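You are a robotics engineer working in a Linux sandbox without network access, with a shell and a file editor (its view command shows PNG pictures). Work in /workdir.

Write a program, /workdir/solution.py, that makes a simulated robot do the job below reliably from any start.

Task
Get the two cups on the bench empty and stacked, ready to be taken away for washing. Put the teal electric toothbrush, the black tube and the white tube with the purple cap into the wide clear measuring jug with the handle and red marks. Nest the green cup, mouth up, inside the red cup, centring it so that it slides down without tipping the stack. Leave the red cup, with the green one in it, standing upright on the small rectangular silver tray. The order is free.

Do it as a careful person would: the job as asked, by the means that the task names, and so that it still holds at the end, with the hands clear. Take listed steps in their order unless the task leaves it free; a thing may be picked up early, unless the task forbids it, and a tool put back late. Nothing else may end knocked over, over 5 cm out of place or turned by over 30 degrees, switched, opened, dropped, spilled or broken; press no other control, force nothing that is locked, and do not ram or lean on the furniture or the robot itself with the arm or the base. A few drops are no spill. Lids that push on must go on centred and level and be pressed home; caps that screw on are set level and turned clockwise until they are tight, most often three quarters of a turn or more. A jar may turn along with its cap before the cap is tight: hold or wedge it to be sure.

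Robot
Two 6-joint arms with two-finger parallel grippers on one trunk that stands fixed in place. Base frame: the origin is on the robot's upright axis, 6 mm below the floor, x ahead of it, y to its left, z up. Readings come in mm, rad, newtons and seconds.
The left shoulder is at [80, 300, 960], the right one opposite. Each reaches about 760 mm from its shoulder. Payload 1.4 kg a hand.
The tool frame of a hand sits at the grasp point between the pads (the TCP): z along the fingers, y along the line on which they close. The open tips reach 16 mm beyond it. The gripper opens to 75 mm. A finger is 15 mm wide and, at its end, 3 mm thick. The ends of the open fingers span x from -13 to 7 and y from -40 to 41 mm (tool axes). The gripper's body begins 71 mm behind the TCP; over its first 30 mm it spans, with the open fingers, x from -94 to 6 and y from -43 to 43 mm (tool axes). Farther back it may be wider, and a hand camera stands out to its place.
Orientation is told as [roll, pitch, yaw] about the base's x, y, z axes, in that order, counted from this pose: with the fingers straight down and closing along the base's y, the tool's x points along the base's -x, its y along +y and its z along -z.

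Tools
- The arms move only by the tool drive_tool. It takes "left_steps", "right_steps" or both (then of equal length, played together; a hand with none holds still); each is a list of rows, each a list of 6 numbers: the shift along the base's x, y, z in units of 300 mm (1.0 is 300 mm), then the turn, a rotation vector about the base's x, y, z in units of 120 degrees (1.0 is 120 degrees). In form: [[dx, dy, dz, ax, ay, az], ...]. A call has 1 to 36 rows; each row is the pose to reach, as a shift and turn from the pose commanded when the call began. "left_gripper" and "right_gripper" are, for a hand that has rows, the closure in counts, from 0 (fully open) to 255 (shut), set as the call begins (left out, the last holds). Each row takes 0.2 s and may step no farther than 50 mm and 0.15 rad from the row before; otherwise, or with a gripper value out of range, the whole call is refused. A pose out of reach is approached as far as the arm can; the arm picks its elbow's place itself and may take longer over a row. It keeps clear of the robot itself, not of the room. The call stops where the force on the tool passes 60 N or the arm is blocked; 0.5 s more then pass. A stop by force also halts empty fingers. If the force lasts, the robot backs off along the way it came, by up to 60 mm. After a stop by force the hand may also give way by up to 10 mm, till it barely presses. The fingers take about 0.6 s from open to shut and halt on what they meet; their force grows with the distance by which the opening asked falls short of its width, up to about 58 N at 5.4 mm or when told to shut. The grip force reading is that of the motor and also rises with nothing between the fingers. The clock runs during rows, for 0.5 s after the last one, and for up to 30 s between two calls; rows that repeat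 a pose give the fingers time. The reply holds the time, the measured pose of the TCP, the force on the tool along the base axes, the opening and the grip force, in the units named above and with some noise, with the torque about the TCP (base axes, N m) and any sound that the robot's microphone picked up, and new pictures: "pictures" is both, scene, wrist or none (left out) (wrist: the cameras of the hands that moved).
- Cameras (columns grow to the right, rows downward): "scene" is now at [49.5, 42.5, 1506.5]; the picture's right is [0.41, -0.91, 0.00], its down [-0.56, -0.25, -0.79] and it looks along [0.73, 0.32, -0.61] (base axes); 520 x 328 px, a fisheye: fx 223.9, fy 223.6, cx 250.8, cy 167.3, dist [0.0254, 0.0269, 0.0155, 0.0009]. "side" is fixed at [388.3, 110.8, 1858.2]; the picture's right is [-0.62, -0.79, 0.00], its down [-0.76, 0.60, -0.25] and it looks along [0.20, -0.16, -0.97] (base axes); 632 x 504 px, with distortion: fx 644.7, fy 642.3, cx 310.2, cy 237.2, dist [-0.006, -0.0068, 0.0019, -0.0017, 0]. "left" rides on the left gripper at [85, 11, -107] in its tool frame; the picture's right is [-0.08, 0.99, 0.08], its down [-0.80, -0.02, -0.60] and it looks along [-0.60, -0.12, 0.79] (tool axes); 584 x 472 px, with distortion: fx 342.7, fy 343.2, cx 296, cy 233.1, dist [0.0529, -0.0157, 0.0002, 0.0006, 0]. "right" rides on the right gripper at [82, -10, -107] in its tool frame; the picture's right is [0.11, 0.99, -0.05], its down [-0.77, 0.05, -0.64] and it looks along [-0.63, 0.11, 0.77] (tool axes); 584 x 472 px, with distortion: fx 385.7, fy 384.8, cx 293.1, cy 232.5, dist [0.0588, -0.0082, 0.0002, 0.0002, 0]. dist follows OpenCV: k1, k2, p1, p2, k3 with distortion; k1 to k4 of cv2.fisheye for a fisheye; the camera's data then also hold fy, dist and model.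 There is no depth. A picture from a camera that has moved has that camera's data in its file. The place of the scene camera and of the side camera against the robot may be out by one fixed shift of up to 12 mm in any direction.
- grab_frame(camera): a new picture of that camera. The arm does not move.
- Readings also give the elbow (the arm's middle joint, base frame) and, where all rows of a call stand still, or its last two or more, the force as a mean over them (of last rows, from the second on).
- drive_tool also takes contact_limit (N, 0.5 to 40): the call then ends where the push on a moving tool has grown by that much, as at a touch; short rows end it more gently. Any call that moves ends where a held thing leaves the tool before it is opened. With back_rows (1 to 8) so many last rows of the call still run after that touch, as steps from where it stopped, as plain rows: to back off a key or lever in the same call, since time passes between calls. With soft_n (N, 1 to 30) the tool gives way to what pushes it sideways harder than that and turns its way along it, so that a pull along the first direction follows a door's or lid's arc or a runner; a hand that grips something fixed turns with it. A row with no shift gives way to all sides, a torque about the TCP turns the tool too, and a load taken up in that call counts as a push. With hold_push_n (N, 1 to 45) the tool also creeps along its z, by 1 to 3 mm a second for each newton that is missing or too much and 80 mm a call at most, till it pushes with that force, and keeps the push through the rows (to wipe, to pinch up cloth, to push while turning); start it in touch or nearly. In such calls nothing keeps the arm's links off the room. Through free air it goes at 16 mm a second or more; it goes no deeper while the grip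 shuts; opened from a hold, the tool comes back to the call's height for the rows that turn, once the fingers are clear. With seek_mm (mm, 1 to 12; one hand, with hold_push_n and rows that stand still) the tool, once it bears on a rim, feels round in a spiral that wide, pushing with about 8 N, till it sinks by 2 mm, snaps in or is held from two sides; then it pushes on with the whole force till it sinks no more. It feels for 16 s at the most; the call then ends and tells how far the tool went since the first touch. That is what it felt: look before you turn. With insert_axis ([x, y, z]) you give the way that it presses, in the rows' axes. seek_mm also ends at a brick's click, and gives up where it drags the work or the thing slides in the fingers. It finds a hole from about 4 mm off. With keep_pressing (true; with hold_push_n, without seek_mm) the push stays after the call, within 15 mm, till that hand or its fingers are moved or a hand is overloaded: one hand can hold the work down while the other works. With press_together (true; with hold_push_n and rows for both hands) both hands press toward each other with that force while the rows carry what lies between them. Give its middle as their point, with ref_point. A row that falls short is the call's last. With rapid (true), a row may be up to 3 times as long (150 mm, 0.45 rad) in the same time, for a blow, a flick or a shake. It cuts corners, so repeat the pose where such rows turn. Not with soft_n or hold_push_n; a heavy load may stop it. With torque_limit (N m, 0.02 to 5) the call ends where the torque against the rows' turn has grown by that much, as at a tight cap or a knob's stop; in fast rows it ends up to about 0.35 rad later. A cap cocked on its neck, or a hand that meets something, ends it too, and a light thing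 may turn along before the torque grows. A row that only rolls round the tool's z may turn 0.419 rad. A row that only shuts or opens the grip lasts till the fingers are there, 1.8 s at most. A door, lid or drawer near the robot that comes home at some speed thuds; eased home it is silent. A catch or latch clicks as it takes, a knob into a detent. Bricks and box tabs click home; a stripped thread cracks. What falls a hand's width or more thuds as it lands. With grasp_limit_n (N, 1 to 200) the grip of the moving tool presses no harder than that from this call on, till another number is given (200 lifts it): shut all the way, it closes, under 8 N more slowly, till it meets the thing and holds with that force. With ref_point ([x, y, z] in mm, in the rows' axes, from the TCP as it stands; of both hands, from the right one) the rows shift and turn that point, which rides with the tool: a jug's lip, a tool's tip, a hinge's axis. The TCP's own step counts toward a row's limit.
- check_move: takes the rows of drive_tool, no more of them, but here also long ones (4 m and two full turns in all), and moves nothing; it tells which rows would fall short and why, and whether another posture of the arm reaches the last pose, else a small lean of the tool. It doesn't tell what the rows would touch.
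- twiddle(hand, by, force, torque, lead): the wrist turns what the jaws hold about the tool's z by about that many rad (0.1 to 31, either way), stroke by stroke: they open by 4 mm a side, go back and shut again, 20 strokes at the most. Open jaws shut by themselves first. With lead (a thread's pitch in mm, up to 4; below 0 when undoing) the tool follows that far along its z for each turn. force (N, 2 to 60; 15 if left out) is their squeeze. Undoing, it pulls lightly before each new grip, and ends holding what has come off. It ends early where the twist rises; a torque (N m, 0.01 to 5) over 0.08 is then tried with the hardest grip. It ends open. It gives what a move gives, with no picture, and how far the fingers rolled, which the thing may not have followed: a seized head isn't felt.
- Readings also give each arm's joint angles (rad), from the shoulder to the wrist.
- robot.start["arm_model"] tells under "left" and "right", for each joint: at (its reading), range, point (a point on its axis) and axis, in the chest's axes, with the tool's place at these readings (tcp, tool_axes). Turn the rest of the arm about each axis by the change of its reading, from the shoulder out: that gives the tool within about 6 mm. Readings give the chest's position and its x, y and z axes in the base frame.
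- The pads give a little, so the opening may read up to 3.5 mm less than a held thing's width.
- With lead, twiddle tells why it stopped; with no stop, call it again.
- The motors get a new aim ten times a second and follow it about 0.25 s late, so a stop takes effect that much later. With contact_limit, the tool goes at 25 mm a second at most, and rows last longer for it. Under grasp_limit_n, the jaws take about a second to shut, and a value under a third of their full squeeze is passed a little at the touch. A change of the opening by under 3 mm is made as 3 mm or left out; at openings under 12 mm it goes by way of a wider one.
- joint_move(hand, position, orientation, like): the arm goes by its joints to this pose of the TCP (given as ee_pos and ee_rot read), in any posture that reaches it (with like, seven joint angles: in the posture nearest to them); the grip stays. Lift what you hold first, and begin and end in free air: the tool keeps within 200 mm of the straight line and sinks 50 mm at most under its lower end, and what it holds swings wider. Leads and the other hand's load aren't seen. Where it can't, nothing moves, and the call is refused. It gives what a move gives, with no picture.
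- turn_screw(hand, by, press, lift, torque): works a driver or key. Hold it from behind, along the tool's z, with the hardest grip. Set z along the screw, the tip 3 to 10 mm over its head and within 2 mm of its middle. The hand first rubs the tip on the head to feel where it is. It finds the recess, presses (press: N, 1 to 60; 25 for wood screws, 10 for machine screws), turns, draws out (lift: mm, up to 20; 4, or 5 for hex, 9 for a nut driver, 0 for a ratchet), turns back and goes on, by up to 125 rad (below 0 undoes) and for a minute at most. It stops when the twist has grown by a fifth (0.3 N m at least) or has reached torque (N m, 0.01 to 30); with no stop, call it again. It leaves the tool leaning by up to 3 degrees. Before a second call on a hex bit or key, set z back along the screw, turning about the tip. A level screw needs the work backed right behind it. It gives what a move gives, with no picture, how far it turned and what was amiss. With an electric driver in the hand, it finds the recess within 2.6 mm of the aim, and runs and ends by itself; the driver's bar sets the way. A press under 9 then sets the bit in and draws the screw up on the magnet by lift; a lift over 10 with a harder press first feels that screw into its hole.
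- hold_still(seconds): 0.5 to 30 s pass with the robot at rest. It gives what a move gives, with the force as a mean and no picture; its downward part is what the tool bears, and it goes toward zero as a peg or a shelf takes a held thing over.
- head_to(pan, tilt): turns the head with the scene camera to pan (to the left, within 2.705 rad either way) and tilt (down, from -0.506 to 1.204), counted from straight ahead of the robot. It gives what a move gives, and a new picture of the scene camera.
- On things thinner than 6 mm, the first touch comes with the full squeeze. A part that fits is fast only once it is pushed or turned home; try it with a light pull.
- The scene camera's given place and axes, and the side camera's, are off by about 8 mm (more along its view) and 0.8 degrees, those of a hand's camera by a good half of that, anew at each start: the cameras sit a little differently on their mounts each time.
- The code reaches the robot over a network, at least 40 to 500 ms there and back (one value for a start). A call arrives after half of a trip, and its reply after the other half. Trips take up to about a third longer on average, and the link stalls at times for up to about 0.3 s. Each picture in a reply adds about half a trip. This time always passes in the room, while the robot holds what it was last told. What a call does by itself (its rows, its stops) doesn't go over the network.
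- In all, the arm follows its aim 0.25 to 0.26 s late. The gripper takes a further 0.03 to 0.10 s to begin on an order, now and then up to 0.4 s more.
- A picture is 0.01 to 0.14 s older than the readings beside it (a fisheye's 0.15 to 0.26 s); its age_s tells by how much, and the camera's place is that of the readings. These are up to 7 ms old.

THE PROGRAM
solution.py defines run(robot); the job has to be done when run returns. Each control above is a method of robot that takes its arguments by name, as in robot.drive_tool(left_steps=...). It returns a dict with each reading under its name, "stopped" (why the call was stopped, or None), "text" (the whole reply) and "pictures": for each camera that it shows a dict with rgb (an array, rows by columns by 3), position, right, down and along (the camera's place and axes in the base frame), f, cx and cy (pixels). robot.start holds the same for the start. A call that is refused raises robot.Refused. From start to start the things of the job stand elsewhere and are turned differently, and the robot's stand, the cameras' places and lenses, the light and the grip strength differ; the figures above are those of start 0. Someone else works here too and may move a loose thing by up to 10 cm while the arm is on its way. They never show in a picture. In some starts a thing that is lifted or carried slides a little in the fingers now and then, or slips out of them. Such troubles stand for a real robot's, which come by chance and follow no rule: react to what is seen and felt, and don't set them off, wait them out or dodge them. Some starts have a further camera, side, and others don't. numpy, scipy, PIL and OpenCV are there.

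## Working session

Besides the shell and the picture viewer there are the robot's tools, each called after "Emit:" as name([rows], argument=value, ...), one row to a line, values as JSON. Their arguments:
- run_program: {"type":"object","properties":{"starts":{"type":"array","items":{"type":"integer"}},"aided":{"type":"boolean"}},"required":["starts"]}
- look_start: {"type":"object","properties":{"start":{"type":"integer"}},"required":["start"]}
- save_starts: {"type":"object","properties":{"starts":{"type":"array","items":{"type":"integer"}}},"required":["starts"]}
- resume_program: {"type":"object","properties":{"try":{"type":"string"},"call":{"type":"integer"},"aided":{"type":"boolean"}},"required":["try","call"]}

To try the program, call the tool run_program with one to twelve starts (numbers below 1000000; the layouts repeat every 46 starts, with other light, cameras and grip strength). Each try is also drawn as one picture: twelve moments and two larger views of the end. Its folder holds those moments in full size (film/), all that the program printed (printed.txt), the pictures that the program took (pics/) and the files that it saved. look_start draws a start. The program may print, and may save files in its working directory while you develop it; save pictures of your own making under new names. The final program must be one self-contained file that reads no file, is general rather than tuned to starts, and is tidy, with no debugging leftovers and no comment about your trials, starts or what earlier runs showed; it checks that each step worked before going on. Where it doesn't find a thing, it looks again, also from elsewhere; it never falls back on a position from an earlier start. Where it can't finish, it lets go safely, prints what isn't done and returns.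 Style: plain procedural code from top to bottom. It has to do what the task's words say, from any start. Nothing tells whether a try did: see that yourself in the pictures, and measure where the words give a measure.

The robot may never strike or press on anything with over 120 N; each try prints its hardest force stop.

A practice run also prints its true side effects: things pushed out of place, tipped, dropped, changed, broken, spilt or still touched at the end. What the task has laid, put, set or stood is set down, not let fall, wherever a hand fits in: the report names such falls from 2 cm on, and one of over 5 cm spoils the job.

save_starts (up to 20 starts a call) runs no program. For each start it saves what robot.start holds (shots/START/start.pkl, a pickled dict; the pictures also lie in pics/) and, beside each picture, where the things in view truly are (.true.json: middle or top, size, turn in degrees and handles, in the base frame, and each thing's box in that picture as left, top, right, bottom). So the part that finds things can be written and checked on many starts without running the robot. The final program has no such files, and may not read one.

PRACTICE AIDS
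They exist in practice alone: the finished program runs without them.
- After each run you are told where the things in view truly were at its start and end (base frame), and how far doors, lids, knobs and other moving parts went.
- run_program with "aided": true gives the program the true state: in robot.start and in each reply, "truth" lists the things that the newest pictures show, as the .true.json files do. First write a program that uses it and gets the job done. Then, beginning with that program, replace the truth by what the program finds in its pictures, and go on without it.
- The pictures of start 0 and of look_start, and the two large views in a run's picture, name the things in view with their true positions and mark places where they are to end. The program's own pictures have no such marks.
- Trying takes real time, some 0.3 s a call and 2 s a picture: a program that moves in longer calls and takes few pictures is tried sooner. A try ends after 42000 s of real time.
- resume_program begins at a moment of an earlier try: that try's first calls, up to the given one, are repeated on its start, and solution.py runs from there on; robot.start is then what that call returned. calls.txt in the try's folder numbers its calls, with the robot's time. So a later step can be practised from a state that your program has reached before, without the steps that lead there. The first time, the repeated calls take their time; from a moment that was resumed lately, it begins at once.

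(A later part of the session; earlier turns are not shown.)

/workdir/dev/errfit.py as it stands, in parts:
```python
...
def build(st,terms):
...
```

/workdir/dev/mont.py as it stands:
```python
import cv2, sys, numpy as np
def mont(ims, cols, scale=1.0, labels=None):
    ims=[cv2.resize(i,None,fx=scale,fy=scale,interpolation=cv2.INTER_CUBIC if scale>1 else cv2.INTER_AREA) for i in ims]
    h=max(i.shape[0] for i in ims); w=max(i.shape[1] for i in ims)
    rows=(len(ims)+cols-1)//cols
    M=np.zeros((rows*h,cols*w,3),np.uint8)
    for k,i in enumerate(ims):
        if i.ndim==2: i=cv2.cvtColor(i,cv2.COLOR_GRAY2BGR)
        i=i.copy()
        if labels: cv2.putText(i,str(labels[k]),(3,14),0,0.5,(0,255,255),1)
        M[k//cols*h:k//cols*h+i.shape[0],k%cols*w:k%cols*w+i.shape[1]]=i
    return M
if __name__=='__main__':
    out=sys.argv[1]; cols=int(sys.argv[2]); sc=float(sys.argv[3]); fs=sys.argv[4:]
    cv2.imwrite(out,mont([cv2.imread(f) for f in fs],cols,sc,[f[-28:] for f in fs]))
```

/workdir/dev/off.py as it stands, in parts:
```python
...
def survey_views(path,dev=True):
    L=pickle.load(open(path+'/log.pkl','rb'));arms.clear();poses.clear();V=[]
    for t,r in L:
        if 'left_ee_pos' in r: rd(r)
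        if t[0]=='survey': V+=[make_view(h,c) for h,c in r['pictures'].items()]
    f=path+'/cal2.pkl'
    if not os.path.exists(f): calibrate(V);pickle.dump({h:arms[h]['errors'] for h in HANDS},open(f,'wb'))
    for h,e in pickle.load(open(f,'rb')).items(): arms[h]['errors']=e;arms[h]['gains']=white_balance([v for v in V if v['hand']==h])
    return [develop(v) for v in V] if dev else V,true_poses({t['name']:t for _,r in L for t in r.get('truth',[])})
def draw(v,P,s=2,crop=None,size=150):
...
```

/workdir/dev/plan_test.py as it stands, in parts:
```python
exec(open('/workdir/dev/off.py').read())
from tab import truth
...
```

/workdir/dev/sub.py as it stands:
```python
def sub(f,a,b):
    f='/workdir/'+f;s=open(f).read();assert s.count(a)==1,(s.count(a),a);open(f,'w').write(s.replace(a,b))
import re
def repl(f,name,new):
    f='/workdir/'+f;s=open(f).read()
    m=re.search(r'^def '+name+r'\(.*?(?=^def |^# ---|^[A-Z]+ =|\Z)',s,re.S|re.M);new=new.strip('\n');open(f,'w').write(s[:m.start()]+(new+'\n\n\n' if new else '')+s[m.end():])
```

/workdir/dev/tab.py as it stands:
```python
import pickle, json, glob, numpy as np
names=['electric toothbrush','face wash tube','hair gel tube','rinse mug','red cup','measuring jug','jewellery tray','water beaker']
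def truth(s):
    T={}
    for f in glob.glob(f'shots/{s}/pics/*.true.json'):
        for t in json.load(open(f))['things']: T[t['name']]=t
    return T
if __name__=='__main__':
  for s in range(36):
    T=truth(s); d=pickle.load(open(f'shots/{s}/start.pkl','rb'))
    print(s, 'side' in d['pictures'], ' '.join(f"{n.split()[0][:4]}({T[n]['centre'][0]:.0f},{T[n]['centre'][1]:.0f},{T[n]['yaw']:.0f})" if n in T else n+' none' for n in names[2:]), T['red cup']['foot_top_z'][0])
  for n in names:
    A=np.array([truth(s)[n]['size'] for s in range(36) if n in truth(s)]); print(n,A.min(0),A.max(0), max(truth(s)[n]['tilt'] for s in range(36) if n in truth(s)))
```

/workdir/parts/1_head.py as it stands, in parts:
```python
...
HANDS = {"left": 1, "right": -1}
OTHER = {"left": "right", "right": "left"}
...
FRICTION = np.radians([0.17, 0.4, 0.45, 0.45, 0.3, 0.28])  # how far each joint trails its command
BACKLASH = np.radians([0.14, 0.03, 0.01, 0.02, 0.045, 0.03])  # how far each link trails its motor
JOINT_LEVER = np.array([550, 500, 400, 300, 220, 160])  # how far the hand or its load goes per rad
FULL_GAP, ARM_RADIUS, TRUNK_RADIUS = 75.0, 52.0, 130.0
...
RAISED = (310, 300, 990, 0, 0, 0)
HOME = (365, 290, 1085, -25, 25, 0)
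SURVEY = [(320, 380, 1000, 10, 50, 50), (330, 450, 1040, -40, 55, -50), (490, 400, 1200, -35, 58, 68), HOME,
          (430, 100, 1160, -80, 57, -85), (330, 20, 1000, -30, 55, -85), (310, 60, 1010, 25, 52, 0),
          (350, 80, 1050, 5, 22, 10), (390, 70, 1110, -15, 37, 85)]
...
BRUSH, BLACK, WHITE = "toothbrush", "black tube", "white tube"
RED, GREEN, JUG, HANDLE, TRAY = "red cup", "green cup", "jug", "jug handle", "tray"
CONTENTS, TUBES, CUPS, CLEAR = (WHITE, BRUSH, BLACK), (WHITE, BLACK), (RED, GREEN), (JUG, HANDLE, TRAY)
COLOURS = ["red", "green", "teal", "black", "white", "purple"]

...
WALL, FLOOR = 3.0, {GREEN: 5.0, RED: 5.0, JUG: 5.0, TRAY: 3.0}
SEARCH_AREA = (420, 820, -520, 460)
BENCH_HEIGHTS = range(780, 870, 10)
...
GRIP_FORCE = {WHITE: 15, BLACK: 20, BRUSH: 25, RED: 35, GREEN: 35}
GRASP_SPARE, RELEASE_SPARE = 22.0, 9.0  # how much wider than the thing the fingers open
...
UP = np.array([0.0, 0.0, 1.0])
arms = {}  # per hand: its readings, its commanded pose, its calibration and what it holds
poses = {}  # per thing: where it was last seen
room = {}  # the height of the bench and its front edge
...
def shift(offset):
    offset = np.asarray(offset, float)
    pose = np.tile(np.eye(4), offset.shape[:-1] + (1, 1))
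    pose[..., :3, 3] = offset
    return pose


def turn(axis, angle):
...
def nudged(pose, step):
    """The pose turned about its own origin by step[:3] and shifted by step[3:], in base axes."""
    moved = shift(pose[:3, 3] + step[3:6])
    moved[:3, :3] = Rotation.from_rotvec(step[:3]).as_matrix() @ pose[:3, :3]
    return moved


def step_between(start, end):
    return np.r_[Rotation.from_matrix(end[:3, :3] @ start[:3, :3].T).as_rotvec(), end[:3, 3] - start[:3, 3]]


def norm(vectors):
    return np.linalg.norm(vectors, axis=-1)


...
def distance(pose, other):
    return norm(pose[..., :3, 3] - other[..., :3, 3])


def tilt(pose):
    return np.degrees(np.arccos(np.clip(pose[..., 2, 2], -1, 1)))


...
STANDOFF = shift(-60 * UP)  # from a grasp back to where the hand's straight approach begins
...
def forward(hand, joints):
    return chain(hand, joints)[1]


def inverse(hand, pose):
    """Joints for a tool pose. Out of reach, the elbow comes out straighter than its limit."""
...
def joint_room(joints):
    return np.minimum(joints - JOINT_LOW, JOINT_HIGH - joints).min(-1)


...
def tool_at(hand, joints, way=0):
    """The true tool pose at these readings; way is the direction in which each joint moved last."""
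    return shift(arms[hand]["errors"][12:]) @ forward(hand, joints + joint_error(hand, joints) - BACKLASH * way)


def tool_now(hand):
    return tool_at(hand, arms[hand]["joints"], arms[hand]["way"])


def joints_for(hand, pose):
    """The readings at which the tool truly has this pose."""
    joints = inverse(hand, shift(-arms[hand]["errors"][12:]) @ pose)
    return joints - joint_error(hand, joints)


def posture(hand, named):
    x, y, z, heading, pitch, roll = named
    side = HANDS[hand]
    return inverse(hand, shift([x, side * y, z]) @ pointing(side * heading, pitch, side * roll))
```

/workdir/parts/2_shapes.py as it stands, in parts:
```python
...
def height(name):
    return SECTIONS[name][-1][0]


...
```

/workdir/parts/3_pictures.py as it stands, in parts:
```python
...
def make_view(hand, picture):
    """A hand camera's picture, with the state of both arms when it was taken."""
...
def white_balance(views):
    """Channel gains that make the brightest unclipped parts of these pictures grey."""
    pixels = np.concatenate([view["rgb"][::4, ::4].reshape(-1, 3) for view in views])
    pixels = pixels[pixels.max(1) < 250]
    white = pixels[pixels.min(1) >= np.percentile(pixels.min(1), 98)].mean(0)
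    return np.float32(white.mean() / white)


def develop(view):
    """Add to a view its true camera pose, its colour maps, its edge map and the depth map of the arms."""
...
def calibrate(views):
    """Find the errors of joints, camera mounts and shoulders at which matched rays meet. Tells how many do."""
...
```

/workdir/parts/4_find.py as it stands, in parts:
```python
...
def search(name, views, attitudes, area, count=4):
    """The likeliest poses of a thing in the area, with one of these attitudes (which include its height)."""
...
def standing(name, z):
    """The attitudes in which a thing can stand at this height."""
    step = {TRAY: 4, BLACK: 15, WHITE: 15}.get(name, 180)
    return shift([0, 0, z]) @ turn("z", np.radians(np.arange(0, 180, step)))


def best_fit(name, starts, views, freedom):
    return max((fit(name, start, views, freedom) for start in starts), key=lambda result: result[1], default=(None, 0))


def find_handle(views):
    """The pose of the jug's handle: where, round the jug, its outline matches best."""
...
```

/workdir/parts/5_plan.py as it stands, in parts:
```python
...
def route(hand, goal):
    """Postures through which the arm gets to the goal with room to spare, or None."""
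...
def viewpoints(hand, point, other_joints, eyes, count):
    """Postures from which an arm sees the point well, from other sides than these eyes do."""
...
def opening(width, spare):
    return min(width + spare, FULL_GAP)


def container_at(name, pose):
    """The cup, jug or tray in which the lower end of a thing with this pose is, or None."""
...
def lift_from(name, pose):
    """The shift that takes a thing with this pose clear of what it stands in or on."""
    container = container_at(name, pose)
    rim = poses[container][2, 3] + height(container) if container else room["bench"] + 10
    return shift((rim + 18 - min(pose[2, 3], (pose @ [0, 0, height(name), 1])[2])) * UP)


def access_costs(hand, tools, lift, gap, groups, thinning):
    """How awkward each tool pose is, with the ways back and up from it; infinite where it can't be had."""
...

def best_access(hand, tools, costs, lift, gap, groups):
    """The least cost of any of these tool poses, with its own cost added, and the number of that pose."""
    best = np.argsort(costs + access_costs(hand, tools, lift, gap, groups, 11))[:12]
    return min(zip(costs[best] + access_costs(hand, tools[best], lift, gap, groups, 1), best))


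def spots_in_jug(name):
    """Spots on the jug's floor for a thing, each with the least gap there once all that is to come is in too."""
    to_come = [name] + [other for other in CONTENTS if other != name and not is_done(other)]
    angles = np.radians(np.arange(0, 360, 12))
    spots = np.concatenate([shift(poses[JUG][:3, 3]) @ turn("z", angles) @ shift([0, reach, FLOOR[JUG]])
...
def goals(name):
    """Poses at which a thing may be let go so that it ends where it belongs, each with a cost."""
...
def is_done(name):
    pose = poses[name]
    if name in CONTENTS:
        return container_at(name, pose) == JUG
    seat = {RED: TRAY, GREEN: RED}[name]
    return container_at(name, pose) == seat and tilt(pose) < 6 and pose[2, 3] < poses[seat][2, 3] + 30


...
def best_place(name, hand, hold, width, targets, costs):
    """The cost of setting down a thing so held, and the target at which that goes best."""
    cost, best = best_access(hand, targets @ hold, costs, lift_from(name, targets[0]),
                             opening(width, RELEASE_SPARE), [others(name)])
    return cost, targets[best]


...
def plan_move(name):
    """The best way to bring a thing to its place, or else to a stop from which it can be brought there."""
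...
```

```bash
cd /workdir && export OMP_NUM_THREADS=1 OPENBLAS_NUM_THREADS=1; python3 - <<'E'
import sys,re;sys.path.insert(0,'/workdir/dev');from sub import *
repl('parts/5_plan.py','best_access','''
def best_access(hand, tools, costs, lift, gap, groups):
    """The least cost of any of these tool poses, with its own cost added, and the number of that pose."""
    bounds = costs + access_costs(hand, tools, lift, gap, groups, 11)
    best = (np.inf, 0)
    for some in np.array_split(np.argsort(bounds), 1 + len(bounds) // 12):
        if bounds[some[0]] < best[0]:
            best = min(best, *zip(costs[some] + access_costs(hand, tools[some], lift, gap, groups, 1), some))
    return best
''')
E
cat > parts/6_move.py <<'E'
# ---------------------------------------------------------------- moving

def read(reply):
    for hand, arm in arms.items():
        told = shift(reply[f"{hand}_ee_pos"])
        told[:3, :3] = Rotation.from_euler("xyz", reply[f"{hand}_ee_rot"]).as_matrix() * [-1, 1, -1]
        arm["joints"], arm["gap"] = inverse(hand, told), reply[f"{hand}_finger_gap"]
        if arm["held"]:
            poses[arm["held"]] = tool_now(hand) @ np.linalg.inv(arm["hold"])


def drive(robot, hand, path, **options):
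    """Send an arm through these joint readings, one to a row. Tells whether it got through."""
    arm = arms[hand]
    for first in range(0, len(path), 36):
        rows, began = [], arm["aim"]
        for joints in path[first:first + 36]:
            arm["way"] = np.clip(arm["way"] + (joints - arm["goal"]) / 0.003, -1, 1)
            arm["goal"], arm["aim"] = joints, forward(hand, joints + arm["lead"] + FRICTION * arm["way"])
            step = step_between(began, arm["aim"])
            rows.append(np.r_[step[3:] / 300, np.degrees(step[:3]) / 120].tolist())
        reply = robot.drive_tool(**{f"{hand}_steps": rows}, **options)
        read(reply)
        if reply["stopped"] or "out of reach" in reply["text"]:
            arm.update(goal=arm["joints"], aim=forward(hand, arm["joints"]), lead=np.zeros(6))
            return False
    return True


def eased(start, end, speed):
    """Shares of the way between two postures, one to a row, with a soft start and end; speed is in mm a row."""
    count = 3 + int(1.6 * norm((end - start) * JOINT_LEVER) / speed)
    return (1 - np.cos(np.linspace(0, np.pi, count)[1:, None])) / 2


def swing(robot, hand, postures):
    """Go by the joints through these postures."""
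    corners = [arms[hand]["goal"], *postures]
    speed = 24 if arms[hand]["held"] else 30
    path = [start + (end - start) * eased(start, end, speed) for start, end in zip(corners, corners[1:])]
    return drive(robot, hand, [*np.concatenate(path), corners[-1]])


def travel(robot, hand, goal):
    postures = route(hand, goal)
    return postures is not None and swing(robot, hand, postures)


def settle(robot, hand, tolerance=1.0):
    """Correct the command until the soft joints have got to their goal."""
    arm = arms[hand]
    point = np.linalg.inv(arm["hold"]) if arm["held"] else np.eye(4)
    for _ in range(4):
        if distance(forward(hand, arm["goal"]) @ point, forward(hand, arm["joints"]) @ point) < tolerance:
            break
        miss = np.clip(arm["goal"] - arm["joints"], -0.02, 0.02)
        arm["way"] = np.clip(arm["way"] + miss / 0.004, -1, 1)
        arm["lead"] = arm["lead"] + 0.8 * miss
        drive(robot, hand, [arm["goal"]] * 2)


def glide(robot, hand, tool, speed=14):
    """Take the tool to this pose along a straight line."""
    start = tool_at(hand, arms[hand]["goal"])
    shares = eased(arms[hand]["goal"], joints_for(hand, tool), speed)
    path = joints_for(hand, np.array([nudged(start, step) for step in shares * step_between(start, tool)]))
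    return joint_room(path).min() > 0 and drive(robot, hand, [*path, path[-1]])


def set_fingers(robot, hand, gap, force=200):
    counts = round(255 * (1 - gap / FULL_GAP))
    drive(robot, hand, [arms[hand]["goal"]] * 7, grasp_limit_n=force, **{f"{hand}_gripper": counts})


E
cat > parts/7_act.py <<'E'
# ---------------------------------------------------------------- looking

def snap(robot, hand):
    return make_view(hand, robot.grab_frame(camera=hand)["pictures"][hand])


def survey(robot):
    """Calibrate the arms from a round of pictures by each, and find the bench and the things in them."""
    for named in (RAISED, HOME):
        for hand in HANDS:
            swing(robot, hand, [posture(hand, named)])
    views = []
    for hand, arm in arms.items():
        for named in SURVEY:
            swing(robot, hand, [posture(hand, named)])
            views.append(snap(robot, hand))
        swing(robot, hand, [posture(hand, HOME)])
        arm["gains"] = white_balance(views[-len(SURVEY):])
    calibrate(views)
    for view in views:
        develop(view)
        arms[view["hand"]]["mount"] = nudged(view["mount"], arms[view["hand"]]["errors"][6:12])
    starts = [search(RED, views[::2], standing(RED, z), SEARCH_AREA, 1)[0] for z in BENCH_HEIGHTS]
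    room["bench"] = best_fit(RED, starts, views, (0.1, 0.1, 0.1, 20, 20, 20))[0][2, 3]
    for name in THINGS:
        locate(name, views, SEARCH_AREA)
    room["bench"] = np.median([pose[2, 3] for pose in poses.values()])


def locate(name, views, area):
    """Seek a thing all over an area, however it may stand or lie. Tells whether it was found."""
    for attitudes in [standing(name, room["bench"] + (5 if name in (BRUSH, BLACK) else 0))]:
        pose, score = best_fit(name, search(name, views, attitudes, area), views, freedom(name))
        if score > SURE[name]:
            poses[name] = pose
            if name == JUG:
                poses[HANDLE] = find_handle(views)
            return True
    return False


def freedom(name):
    lean = 3 if name in CONTENTS else 0.3
    return (lean, lean, 0.1 if name in (*CUPS, BRUSH, JUG) else 20, 20, 20, 3)


def watch(robot, hand, point, count, coming=(), eyes=()):
    """Pictures of a point by one arm from several sides, out of the way of the other arm's coming postures."""
    corners = [arms[OTHER[hand]]["joints"], *coming]
    other_joints = np.concatenate([np.linspace(a, b, 6) for a, b in zip(corners, corners[1:] + corners[-1:])])
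    for joints in viewpoints(hand, point, other_joints, eyes, count):
        travel(robot, hand, joints)
        yield


def look(robot, hands):
    return [develop(snap(robot, hand)) for hand in hands]


def middle(name):
    return (poses[name] @ [0, 0, height(name) / 2, 1])[:3]


def find_again(robot, name):
    """Look for a thing round where it was, with ever more pictures."""
    point, views = middle(name), []
    for reach in (130, 300):
        for hand in HANDS:
            if not arms[hand]["held"]:
                for _ in watch(robot, hand, point, 3, eyes=[view["pose"][:3, 3] for view in views]):
                    views += look(robot, [hand])
        if locate(name, views, np.repeat(point[:2], 2) + [-reach, reach] * 2):
            return True
    raise RuntimeError(f"the {name} can't be found")


def check_things(robot, views, names):
    """Refit these things to the views. Tells whether all were where they had been; else they are sought anew."""
    lost = []
    for name in names:
        pose, score = fit(name, poses[name], views, freedom(name))
        if score < SURE[name]:
            lost.append(name)
            continue
        if name == JUG:
            poses[HANDLE] = pose @ np.linalg.inv(poses[JUG]) @ poses[HANDLE]
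        poses[name] = pose
    for name in lost:
        find_again(robot, name)
    return not lost


# ---------------------------------------------------------------- the job

def arrive(robot, hand, tools, point, count):
    """Bring a hand to the first of these tool poses, and take pictures of the point with both hands."""
    postures = joints_for(hand, np.array(tools))
    views = []
    eye = (tools[0] @ arms[hand]["mount"])[:3, 3]
    for _ in watch(robot, OTHER[hand], point, count, [*postures, postures[0]], [eye]):
        if not views and not travel(robot, hand, postures[0]):
            raise RuntimeError(f"the {hand} arm finds no free way")
        views += look(robot, [OTHER[hand]])
    return views + look(robot, [hand])


def pick_up(robot, name, plan):
    """Take hold of a thing and lift it clear. Tells whether the hand has it."""
    hand, hold, width = plan["hand"], plan["hold"], plan["width"]
    arm = arms[hand]
    planned = poses[name] @ hold
    lift = lift_from(name, poses[name])
    set_fingers(robot, hand, opening(width, GRASP_SPARE))
    views = arrive(robot, hand, [planned @ STANDOFF, planned, lift @ planned], (planned[:3, 3] + middle(name)) / 2, 1)
    if not check_things(robot, views, [name]) or distance(poses[name] @ hold, planned) > 8:
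        return False
    grasp = poses[name] @ hold
    glide(robot, hand, grasp @ shift(-25 * UP))
    settle(robot, hand, 2)
    glide(robot, hand, grasp, 10)
    settle(robot, hand)
    set_fingers(robot, hand, 0, GRIP_FORCE[name])
    arm.update(held=name, hold=np.linalg.inv(poses[name]) @ tool_now(hand))
    glide(robot, hand, lift @ grasp)
    return True


def check_hold(hand, views):
    """Refit how the held thing sits in the hand. Tells whether it is still there."""
    arm = arms[hand]
    name, tool = arm["held"], tool_now(hand)
    starts = [tool @ turn("y", angle) @ np.linalg.inv(arm["hold"]) for angle in (0, -0.12, 0.12)]
    pose, score = best_fit(name, starts, views, (10, 10, freedom(name)[2], 30, 30, 20))
    if score > SURE[name]:
        poses[name], arm["hold"] = pose, np.linalg.inv(pose) @ tool
    return score > SURE[name]


def put_down(robot, name, plan):
    """Carry the held thing over its place, line it up there by sight, set it down and draw back."""
    hand, width = plan["hand"], plan["width"]
    arm = arms[hand]
    seat = [] if plan["stop"] else [SEATS[name]]
    seat += [other for other in CONTENTS if other != name and container_at(other, poses[other]) in seat]
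    for count in (2, 0):
        cost, target = best_place(name, hand, arm["hold"], width, *(plan["stop"] or goals(name)))
        if not np.isfinite(cost):
            raise RuntimeError(f"the {name} can't be set down")
        hover = lift_from(name, target) @ target
        if count:
            views = arrive(robot, hand, [hover @ arm["hold"], target @ arm["hold"]], hover[:3, 3] - 20 * UP, count)
            check_hold(hand, views)
            check_things(robot, views, seat)
    travel(robot, hand, joints_for(hand, hover @ arm["hold"]))
    glide(robot, hand, shift(-10 * UP) @ hover @ arm["hold"])
    settle(robot, hand)
    check_hold(hand, look(robot, HANDS))
    glide(robot, hand, shift(8 * UP) @ target @ arm["hold"])
    settle(robot, hand)
    glide(robot, hand, target @ arm["hold"], 5)
    check_hold(hand, look(robot, HANDS))
    arm["held"] = None
    set_fingers(robot, hand, opening(width, RELEASE_SPARE))
    poses[name][2, 3] = poses[seat[0]][2, 3] + FLOOR[seat[0]] if seat else room["bench"]
    glide(robot, hand, tool_now(hand) @ STANDOFF)
    set_fingers(robot, hand, FULL_GAP)
    check_things(robot, look(robot, HANDS), [name] + seat[1:])


def run(robot):
    for hand in HANDS:
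        arms[hand] = {"errors": np.zeros(15), "way": np.zeros(6), "lead": np.zeros(6), "held": None}
    poses.clear()
    read(robot.start)
    for hand, arm in arms.items():
        arm.update(goal=arm["joints"], aim=forward(hand, arm["joints"]))
    survey(robot)
    for _ in range(10):
        to_do = [name for name in SEATS if not is_done(name)]
        if not to_do:
            break
        plan = plan_move(to_do[0])
        if not np.isfinite(plan["cost"]):
            raise RuntimeError("no plan")
        if pick_up(robot, to_do[0], plan):
            put_down(robot, to_do[0], plan)
    for hand in HANDS:
        travel(robot, hand, posture(hand, HOME))
E
python3 - <<'E'
import sys,re;sys.path.insert(0,'/workdir/dev');from sub import *
sub('parts/1_head.py','COLOURS = [','''THINGS = (RED, GREEN, BLACK, BRUSH, WHITE, JUG, TRAY)
SEATS = {WHITE: JUG, BRUSH: JUG, BLACK: JUG, RED: TRAY, GREEN: RED}  # what goes where, in the order of the work
SURE = {RED: 0.25, GREEN: 0.15, BLACK: 0.25, BRUSH: 0.25, WHITE: 0.25, JUG: 0.28, TRAY: 0.35}  # least score of a fit
COLOURS = [''')
E
cat > dev/wrap.py <<'E'


# ================================================================ development wrapper
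import pickle, time, traceback
np.set_printoptions(precision=1, suppress=True, linewidth=200)
_TN={'electric toothbrush':BRUSH,'face wash tube':BLACK,'hair gel tube':WHITE,'rinse mug':GREEN,'red cup':RED,'measuring jug':JUG,'jewellery tray':TRAY}
_T={};_LOG=[]
def _keep(name,kw,r):
    _LOG.append((name,kw,{**r,'pictures':{c:{**p,'rgb':cv2.imencode('.png',np.asarray(p['rgb']))[1]} for c,p in (r.get('pictures') or {}).items()}}))
    for t in r.get('truth') or []:
        if t['name'] in _TN: _T[_TN[t['name']]]=t
class _Robot:
    def __init__(s,r): s.r=r;s.start=r.start;s.Refused=r.Refused;_keep('start',{},r.start)
    def __getattr__(s,n):
        def call(**kw):
            r=getattr(s.r,n)(**kw);_keep(n,kw,r)
            if r.get('stopped') or 'reach' in r['text']: print(len(_LOG)-1,'STOP',r.get('stopped'),[l for l in r['text'].split('\n') if 'reach' in l or 'force' in l])
            return r
        return call
def _err(n,p):
    c=(p@[0,0,height(n)/2,1])[:3];s=f'{n[:5]} {c} tilt {tilt(p):.1f}'
    if n in _T:
        t=_T[n];d=c-t['centre']
        if n==JUG: d[:2]+=14*np.array([np.cos(np.radians(t['yaw'])),np.sin(np.radians(t['yaw']))])
        s+=f" err {d-room.get('_g',0)} ttilt {t['tilt']}"
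        if n in TUBES: s+=f" dyaw {(np.degrees(np.arctan2(p[1,0],p[0,0]))-t['yaw']+90)%180-90:.0f}"
    return s
def _desc(T):
    z=T[:3,2];return f"{T[:3,3]} h{np.degrees(np.arctan2(z[1],z[0])):.0f} p{np.degrees(np.arccos(-z[2])):.0f}"
_depth=[0]
def _trace(fn,after):
    f=globals()[fn]
    def g(*a,**k):
        _depth[0]+=fn=='best_fit'
        try: r=f(*a,**k)
        finally: _depth[0]-=fn=='best_fit'
        s=after(r,*a)
        if s: print(f'{len(_LOG)-1} [{time.process_time():.0f}] {fn}',s)
        return r
    globals()[fn]=g
def _gauge(r,*a):
    if RED in _T and RED in poses and GREEN in poses: room['_g']=np.mean([middle(n)-_T[n]['centre'] for n in CUPS],0)
    return f"bench {room['bench']:.1f} gauge {room.get('_g')}"
_trace('survey',_gauge)
_trace('fit',lambda r,n,s,v,*a:not _depth[0] and f'{_err(n,r[0])} score {r[1]:.2f} moved {distance(r[0],s):.1f} views {len(v)}')
_trace('best_fit',lambda r,n,s,v,*a:r[0] is not None and f'{_err(n,r[0])} score {r[1]:.2f} moved {distance(r[0],s[0]):.1f} views {len(v)}')
_trace('plan_move',lambda r,n:f"======== {n} {r['hand']} cost {r['cost']:.1f} width {r['width']:.0f} {_desc(poses[n]@r['hold'])} stop {r['stop'] and r['stop'][0][0][:2,3]}")
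_trace('set_fingers',lambda r,rb,h,g,*a:g<74 and f"{h} {g:.0f} -> {arms[h]['gap']} F {_LOG[-1][2][h+'_grip_force']}")
def _miss(r,rb,h,*a):
    e=step_between(forward(h,arms[h]['goal']),forward(h,arms[h]['joints']))
    return (r is False or norm(e[3:])>(1.5 if r is None else 6)) and f"{h} {r} miss {e[3:]} {np.degrees(e[:3])} lead {np.degrees(arms[h]['lead'])} F {_LOG[-1][2].get(h+'_ft_force')}"
for _f in('settle','glide','travel'): _trace(_f,_miss)
_trace('check_hold',lambda r,h,v:f"{r} gap {arms[h]['gap']} hold {_desc(arms[h]['hold'])}")
_run=run
def run(robot):
    _T.clear();_LOG.clear();room.clear()
    try: _run(_Robot(robot))
    except Exception: print(traceback.format_exc())
    finally:
        if not getattr(robot,'_replay',False): pickle.dump(_LOG,open('log.pkl','wb'))
E
cat > dev/build.sh <<'E'
#!/bin/bash
# build.sh [final]
cd /workdir; cat parts/*.py > solution.py; [ "$1" = final ] || cat dev/wrap.py >> solution.py; python3 -c "exec(open('solution.py').read())" && wc -l solution.py
E
chmod +x dev/build.sh; sed -i "s/if not getattr(robot,'_replay',False)/if '_REPLAY' not in globals()/" dev/wrap.py; dev/build.sh; grep -n "reach" runs/00[34]_start0/printed.txt | head -3 | cut -c1-200
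```

```text
1201 solution.py
```

```bash
cd /workdir && wc -l parts/* dev/wrap.py
```

```text
  207 parts/1_head.py
   95 parts/2_shapes.py
  151 parts/3_pictures.py
  138 parts/4_find.py
  288 parts/5_plan.py
   74 parts/6_move.py
  188 parts/7_act.py
   60 dev/wrap.py
 1201 total
```

Emit:
run_program(starts=[0], aided=true)

```text
start 0: the program ran to its end; ended at 73 s after 23 calls; force stops 0; side effects: none; picture: runs/007_start0/film.png
truly, at the start (base frame, mm): electric toothbrush middle [530.0, 22.0, 935.0], turned 86.0 degrees; measuring jug middle [641.0, -144.0, 899.0], turned -85.0 degrees; face wash tube middle [645.0, 42.0, 926.0], turned 109.0 degrees; hair gel tube middle [536.0, -134.0, 889.0], turned -33.0 degrees; rinse mug middle [530.0, 22.0, 869.0], turned 86.0 degrees; red cup middle [645.0, 42.0, 874.0], turned 109.0 degrees; jewellery tray middle [666.0, 211.0, 834.0], turned -29.0 degrees; gold bangle middle [567.0, 517.0, 831.0], turned 95.0 degrees; polish drawer middle [582.0, 515.0, 705.0], slid to 0.0 (shut 0.0, open 240.0); silver locket middle [560.0, 596.0, 832.0], turned 95.0 degrees; toothbrush head middle [538.0, 21.0, 1031.0], turned to 0.0 degrees (shut 0.0, open 360.0); roller drawer middle [663.0, -486.0, 705.0], slid to 0.0 (shut 0.0, open 240.0); water beaker middle [776.0, 353.0, 891.0], turned 95.0 degrees; wide middle drawer middle [622.0, 14.0, 723.0], slid to 0.0 (shut 0.0, open 240.0); lip pencil middle [531.0, 400.0, 522.0], turned -85.0 degrees; eye pencil middle [529.0, 421.0, 522.0], turned -86.0 degrees
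truly, at the end (base frame, mm): electric toothbrush middle [530.0, 22.0, 935.0], turned 86.0 degrees; measuring jug middle [641.0, -144.0, 899.0], turned -85.0 degrees; face wash tube middle [645.0, 42.0, 926.0], turned 109.0 degrees; hair gel tube middle [536.0, -134.0, 889.0], turned -33.0 degrees; rinse mug middle [530.0, 22.0, 869.0], turned 86.0 degrees; red cup middle [645.0, 42.0, 874.0], turned 109.0 degrees; jewellery tray middle [666.0, 211.0, 834.0], turned -29.0 degrees; toothbrush head middle [538.0, 21.0, 1031.0], turned to 0.0 degrees (shut 0.0, open 360.0); toothbrush button middle [548.0, 20.0, 926.0], slid to -0.0 (shut 0.0, open 3.0); wide middle drawer middle [622.0, 14.0, 723.0], slid to 0.0 (shut 0.0, open 240.0)
truly, parts that move: polish drawer slides from 0 (shut) to 240 (open) mm: 0 at the start, 0 to 0 on the way, 0 at the end; toothbrush head turns from 0 (shut) to 360 (open) degrees: 0 at the start, 0 to 0 on the way, 0 at the end; roller drawer slides from 0 (shut) to 240 (open) mm: 0 at the start, 0 to 0 on the way, 0 at the end; wide middle drawer slides from 0 (shut) to 240 (open) mm: 0 at the start, 0 to 0 on the way, 0 at the end; toothbrush button slides from 0 (shut) to 3 (open) mm: -0 at the start, -0 to -0 on the way, -0 at the end
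Traceback (most recent call last):
  File "solution.py", line 1198, in run
    try: _run(_Robot(robot))
         ~~~~^^^^^^^^^^^^^^^
  File "solution.py", line 1130, in run
    survey(robot)
    ~~~~~~^^^^^^^
  File "solution.py", line 1176, in g
    try: r=f(*a,**k)
           ~^^^^^^^^
  File "solution.py", line 968, in survey
    swing(robot, hand, [posture(hand, named)])
    ~~~~~^^^^^^^^^^^^^^^^^^^^^^^^^^^^^^^^^^^^^
  File "solution.py", line 920, in swing
    return drive(robot, hand, [*np.concatenate(path), corners[-1]])
  File "solution.py", line 901, in drive
    reply = robot.drive_tool(**{f"{hand}_steps": rows}, **options)
  File "solution.py", line 1157, in call
    r=getattr(s.r,n)(**kw);_keep(n,kw,r)
Refused: row 9 steps farther than a row can; nothing moved
```

```bash
cd /workdir && sed -i 's/300, 220, 160\]/300, 250, 250]/' parts/1_head.py && sed -i 's/speed = 24 if arms\[hand\]\["held"\] else 30/speed = 24 if arms[hand]["held"] else 27/' parts/6_move.py && dev/build.sh
```

```text
1201 solution.py
```

Emit:
run_program(starts=[0], aided=true)

```text
start 0: the program ran to its end; ended at 269 s after 68 calls; force stops 0; side effects: hair gel tube is still touched; picture: runs/008_start0/film.png
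truly, at the start (base frame, mm): electric toothbrush middle [530.0, 22.0, 935.0], turned 86.0 degrees; measuring jug middle [641.0, -144.0, 899.0], turned -85.0 degrees; face wash tube middle [645.0, 42.0, 926.0], turned 109.0 degrees; hair gel tube middle [536.0, -134.0, 889.0], turned -33.0 degrees; rinse mug middle [530.0, 22.0, 869.0], turned 86.0 degrees; red cup middle [645.0, 42.0, 874.0], turned 109.0 degrees; jewellery tray middle [666.0, 211.0, 834.0], turned -29.0 degrees; gold bangle middle [567.0, 517.0, 831.0], turned 95.0 degrees; polish drawer middle [582.0, 515.0, 705.0], slid to 0.0 (shut 0.0, open 240.0); silver locket middle [560.0, 596.0, 832.0], turned 95.0 degrees; toothbrush head middle [538.0, 21.0, 1031.0], turned to 0.0 degrees (shut 0.0, open 360.0); roller drawer middle [663.0, -486.0, 705.0], slid to 0.0 (shut 0.0, open 240.0); water beaker middle [776.0, 353.0, 891.0], turned 95.0 degrees; wide middle drawer middle [622.0, 14.0, 723.0], slid to 0.0 (shut 0.0, open 240.0); lip pencil middle [531.0, 400.0, 522.0], turned -85.0 degrees; eye pencil middle [529.0, 421.0, 522.0], turned -86.0 degrees
truly, at the end (base frame, mm): electric toothbrush middle [530.0, 22.0, 935.0], turned 86.0 degrees; measuring jug middle [641.0, -144.0, 899.0], turned -85.0 degrees; face wash tube middle [645.0, 42.0, 926.0], turned 109.0 degrees; hair gel tube middle [635.0, -107.0, 1043.0], turned 17.0 degrees; rinse mug middle [530.0, 22.0, 869.0], turned 86.0 degrees; red cup middle [645.0, 42.0, 874.0], turned 109.0 degrees; jewellery tray middle [666.0, 211.0, 834.0], turned -29.0 degrees; toothbrush head middle [538.0, 21.0, 1031.0], turned to 0.0 degrees (shut 0.0, open 360.0); lipstick cap middle [780.0, -31.0, 878.0], turned -92.0 degrees; lipstick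 middle [780.0, -31.0, 860.0], turned -92.0 degrees; red nail tips middle [786.0, -141.0, 840.0], turned -144.0 degrees; wax tin middle [868.0, 27.0, 859.0], turned -50.0 degrees; wide middle drawer middle [622.0, 14.0, 723.0], slid to 0.0 (shut 0.0, open 240.0); nail polish cap middle [812.0, -397.0, 881.0], turned -85.0 degrees; plum nail tips middle [869.0, -302.0, 840.0], turned -102.0 degrees; wax heat dial middle [968.0, -13.0, 866.0], turned to 0.0 degrees (shut 0.0, open 140.0)
truly, parts that move: polish drawer slides from 0 (shut) to 240 (open) mm: 0 at the start, 0 to 0 on the way, 0 at the end; toothbrush head turns from 0 (shut) to 360 (open) degrees: 0 at the start, 0 to 0 on the way, 0 at the end; roller drawer slides from 0 (shut) to 240 (open) mm: 0 at the start, 0 to 0 on the way, 0 at the end; wide middle drawer slides from 0 (shut) to 240 (open) mm: 0 at the start, 0 to 0 on the way, 0 at the end; toothbrush button slides from 0 (shut) to 3 (open) mm: -0 at the start, -0 to -0 on the way, -0 at the end; hair dryer switch turns from 0 (shut) to 50 (open) degrees: -0 at the start, -0 to -0 on the way, -0 at the end; wax heat dial turns from 0 (shut) to 140 (open) degrees: 0 at the start, 0 to 0 on the way, 0 at the end
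48 [15] best_fit red c [643.7  38.7 865.4] tilt 0.1 err [-1.3 -3.3 -8.6] ttilt 0 score 0.44 moved 38.9 views 18
48 [16] best_fit red c [643.7  38.7 865.7] tilt 0.4 err [-1.3 -3.3 -8.3] ttilt 0 score 0.45 moved 4.4 views 18
48 [18] best_fit green [532.3  18.1 861.7] tilt 0.3 err [ 2.3 -3.9 -7.3] ttilt 0 score 0.38 moved 1.4 views 18
48 [20] best_fit black [645.   38.6 917.1] tilt 1.2 err [ 0.  -3.4 -8.9] ttilt 0 dyaw -0 score 0.58 moved 5.6 views 18
48 [22] best_fit tooth [531.5  18.1 931.5] tilt 0.8 err [ 1.5 -3.9 -3.5] ttilt 0 score 0.52 moved 5.7 views 18
48 [24] best_fit white [ 536.  -137.   885.2] tilt 1.4 err [ 0.  -3.  -3.8] ttilt 0 dyaw 3 score 0.55 moved 5.7 views 18
48 [24] best_fit jug [ 638.4 -131.   889.4] tilt 1.1 err [-1.4 -1.  -9.6] ttilt 0 score 0.42 moved 12.6 views 18
48 [26] best_fit tray [666.1 208.2 824.3] tilt 0.2 err [ 0.1 -2.8 -9.7] ttilt 0 score 0.61 moved 14.4 views 18
48 [26] survey bench 819.0 gauge [ 0.5 -3.6 -7.8]
48 [39] plan_move ======== white tube right cost 12.2 width 4 [ 537.3 -136.7  939.7] h-31 p59 stop None
49 [39] set_fingers right 26 -> 25.8 F 0.1
54 [40] fit white [ 533.  -138.7  884.6] tilt 4.9 err [-3.4 -1.1  3.4] ttilt 0 dyaw -2 score 0.36 moved 5.1 views 2
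59 [40] set_fingers right 0 -> 7.7 F 12.5
60 [40] glide right True miss [ -1.9  -1.  -10.9] [-1.   2.1  0.3] lead [-0.1  0.5 -0.4  0.4 -0.1 -0.1] F [-0.8, -0.8, -3.4]
61 [40] travel left True miss [ 1.4 -0.6 -6.4] [0.6 0.6 0. ] lead [0. 0. 0. 0. 0. 0.] F [5.3, -0.9, 1.3]
63 [41] travel right True miss [-0.7 -1.2 -7.9] [-0.5  1.4 -0.2] lead [-0.1  0.5 -0.4  0.4 -0.1 -0.1] F [-8.2, -2.1, -4.1]
68 [41] best_fit white [ 637.  -114.7 1035. ] tilt 3.4 err [ 1.5 -4.1 -0.2] ttilt 4 dyaw 3 score 0.55 moved 5.2 views 3
68 [41] check_hold True gap 7.7 hold [ -3.9  -8.9 116.2] h174 p56
68 [41] fit jug [ 633.2 -131.   893.6] tilt 1.1 err [-7.1  2.7  2.4] ttilt 0 score 0.41 moved 6.7 views 3
Traceback (most recent call last):
  File "solution.py", line 1198, in run
    try: _run(_Robot(robot))
         ~~~~^^^^^^^^^^^^^^^
  File "solution.py", line 1139, in run
    put_down(robot, to_do[0], plan)
    ~~~~~~~~^^^^^^^^^^^^^^^^^^^^^^^
  File "solution.py", line 1101, in put_down
    raise RuntimeError(f"the {name} can't be set down")
RuntimeError: the white tube can't be set down
```

```bash
cd /workdir && cat > dev/replay.py <<'E'
"""replay.py RUN [lo hi]: replays the run's own solution.py on its log; stores every fit in RUN/fits.pkl and draws those at calls lo..hi"""
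import sys,pickle,os,glob
sys.path.insert(0,'/workdir/dev')
from mont import mont
path=glob.glob(f'/workdir/runs/{sys.argv[1]}')[0];_REPLAY=1
exec(compile(open(path+'/solution.py').read(),'solution.py','exec'))
LOG=pickle.load(open(path+'/log.pkl','rb'))
def _dec(r): return {**r,'pictures':{c:{**p,'rgb':cv2.imdecode(p['rgb'],-1)} for c,p in r['pictures'].items()}}
class Fake:
    Refused=KeyError
    def __init__(s): s.i=0;s.start=_dec(LOG[0][2])
    def __getattr__(s,n):
        def call(**kw):
            s.i+=1;assert LOG[s.i][0]==n,(s.i,n);return _dec(LOG[s.i][2])
        return call
FITS=[];_mv=make_view
def make_view(h,p): v=_mv(h,p);v['call']=len(_LOG)-1;return v
def _rec(r,n,s,v,fr,*a):
    if not _depth[0] and r[0] is not None: FITS.append(dict(call=len(_LOG)-1,name=n,start=s if np.ndim(s)==2 else s[0],views=[{k:x for k,x in w.items() if k not in('rgb','colours','edges','depth')} for w in v],pose=r[0],score=r[1],poses={k:p.copy() for k,p in poses.items()},freedom=fr,truth=dict(_T),g=room.get('_g'),room=dict(room),arms={h:dict(a) for h,a in arms.items()}))
_trace('fit',_rec);_trace('best_fit',_rec)
import io,contextlib
with contextlib.redirect_stdout(io.StringIO()) as out: run(Fake())
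pickle.dump(FITS,open(path+'/fits.pkl','wb'));print(path,len(_LOG),len(LOG),len(FITS))
E
cat >> dev/off.py <<'E'
def load_fits(run):
    path=glob.glob(f'/workdir/runs/{run}')[0]
    if not os.path.exists(path+'/fits.pkl'): os.system(f'python3 /workdir/dev/replay.py {run}')
    F=pickle.load(open(path+'/fits.pkl','rb'))
    for f in F: f['path']=path
    return F
def enter(f):
    arms.update(f['arms']);poses.clear();poses.update(f['poses']);room.update(f['room'])
    return [develop({**v,'rgb':cv2.imread(f"{f['path']}/pics/{v['call']:03d}_{v['hand']}.png")[...,::-1].copy()}) for v in f['views']]
def upright(v,im):
    u=v['pose'][2,:2];return np.ascontiguousarray(np.rot90(im,int(round(np.arctan2(-u[0],u[1])/np.pi*2))))
E
cat > dev/show.py <<'E'
"""show.py RUN call [call...]: overlays of the fits made at these calls"""
exec(open('/workdir/dev/off.py').read())
F=load_fits(sys.argv[1]);ims=[]
for c in map(int,sys.argv[2:]):
    fs=[f for f in F if f['call']==c];V=enter(fs[-1]);P={f['name']:f['pose'] for f in fs};poses.update(P)
    for v in V[:6]:
        im=upright(v,draw(v,P,1.1));b=np.zeros((643,643,3),np.uint8);b[:im.shape[0],:im.shape[1]]=im;cv2.putText(b,f"{v['call']} {v['hand']}",(5,20),0,.7,(0,255,255),2);ims.append(b)
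cv2.imwrite('/tmp/a.png',mont(ims,3))
E
python3 dev/show.py 008_start0 54 68
```

```text
/workdir/runs/008_start0 69 69 11[ WARN:0@41.445] global loadsave.cpp:275 findDecoder imread_('/workdir/runs/008_start0/pics/053_left.png'): can't open/read file: check file path/integrity
Traceback (most recent call last):
  File "/workdir/dev/show.py", line 5, in <module>
    fs=[f for f in F if f['call']==c];V=enter(fs[-1]);P={f['name']:f['pose'] for f in fs};poses.update(P)
                                        ~~~~~^^^^^^^^
  File "<string>", line 56, in enter
TypeError: 'NoneType' object is not subscriptable
```

View /tmp/a.png

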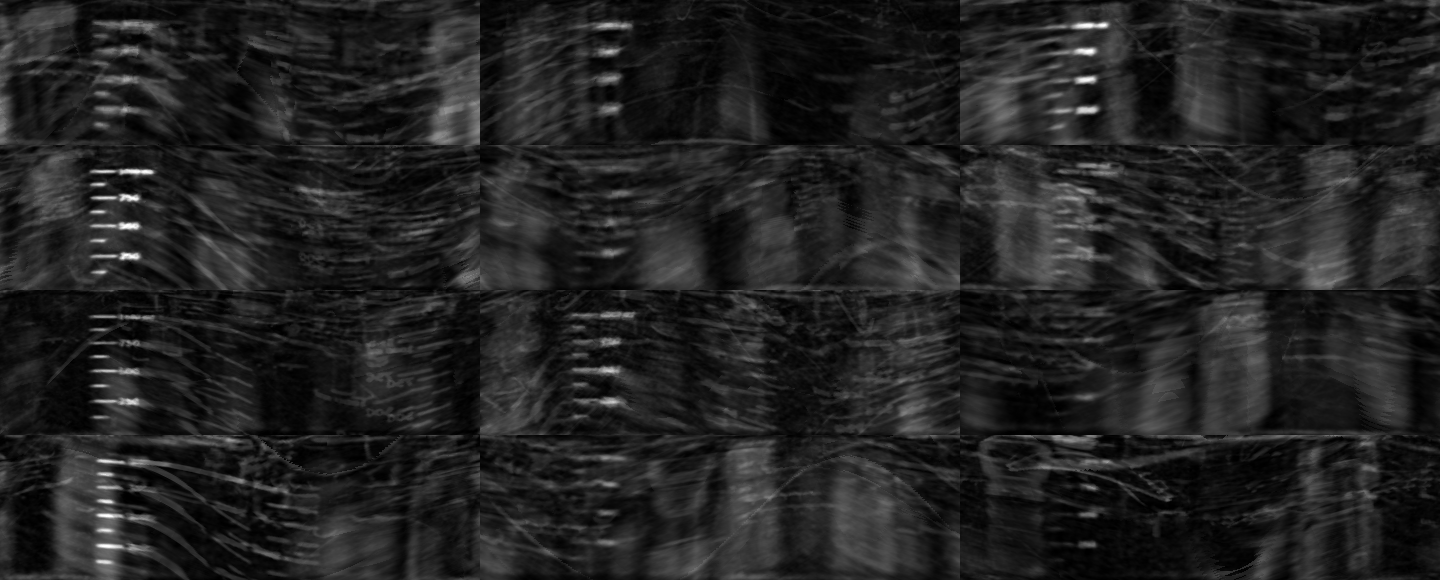

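```bash
cd /workdir && ls runs/008_start0/pics | tail -4; python3 - <<'E'
import sys,re;sys.path.insert(0,'/workdir/dev');from sub import *
sub('dev/off.py','''cv2.imread(f"{f['path']}/pics/{v['call']:03d}_{v['hand']}.png")[...,::-1].copy()''','''cv2.imdecode(f['log'][v['call']][2]['pictures'][v['hand']]['rgb'],-1)''')
sub('dev/off.py',"for f in F: f['path']=path","L=pickle.load(open(path+'/log.pkl','rb'))\n    for f in F: f['path']=path;f['log']=L")
E
python3 dev/show.py 008_start0 54 68
```

```text
092_left.json
092_left.png
093_right.json
093_right.png
```

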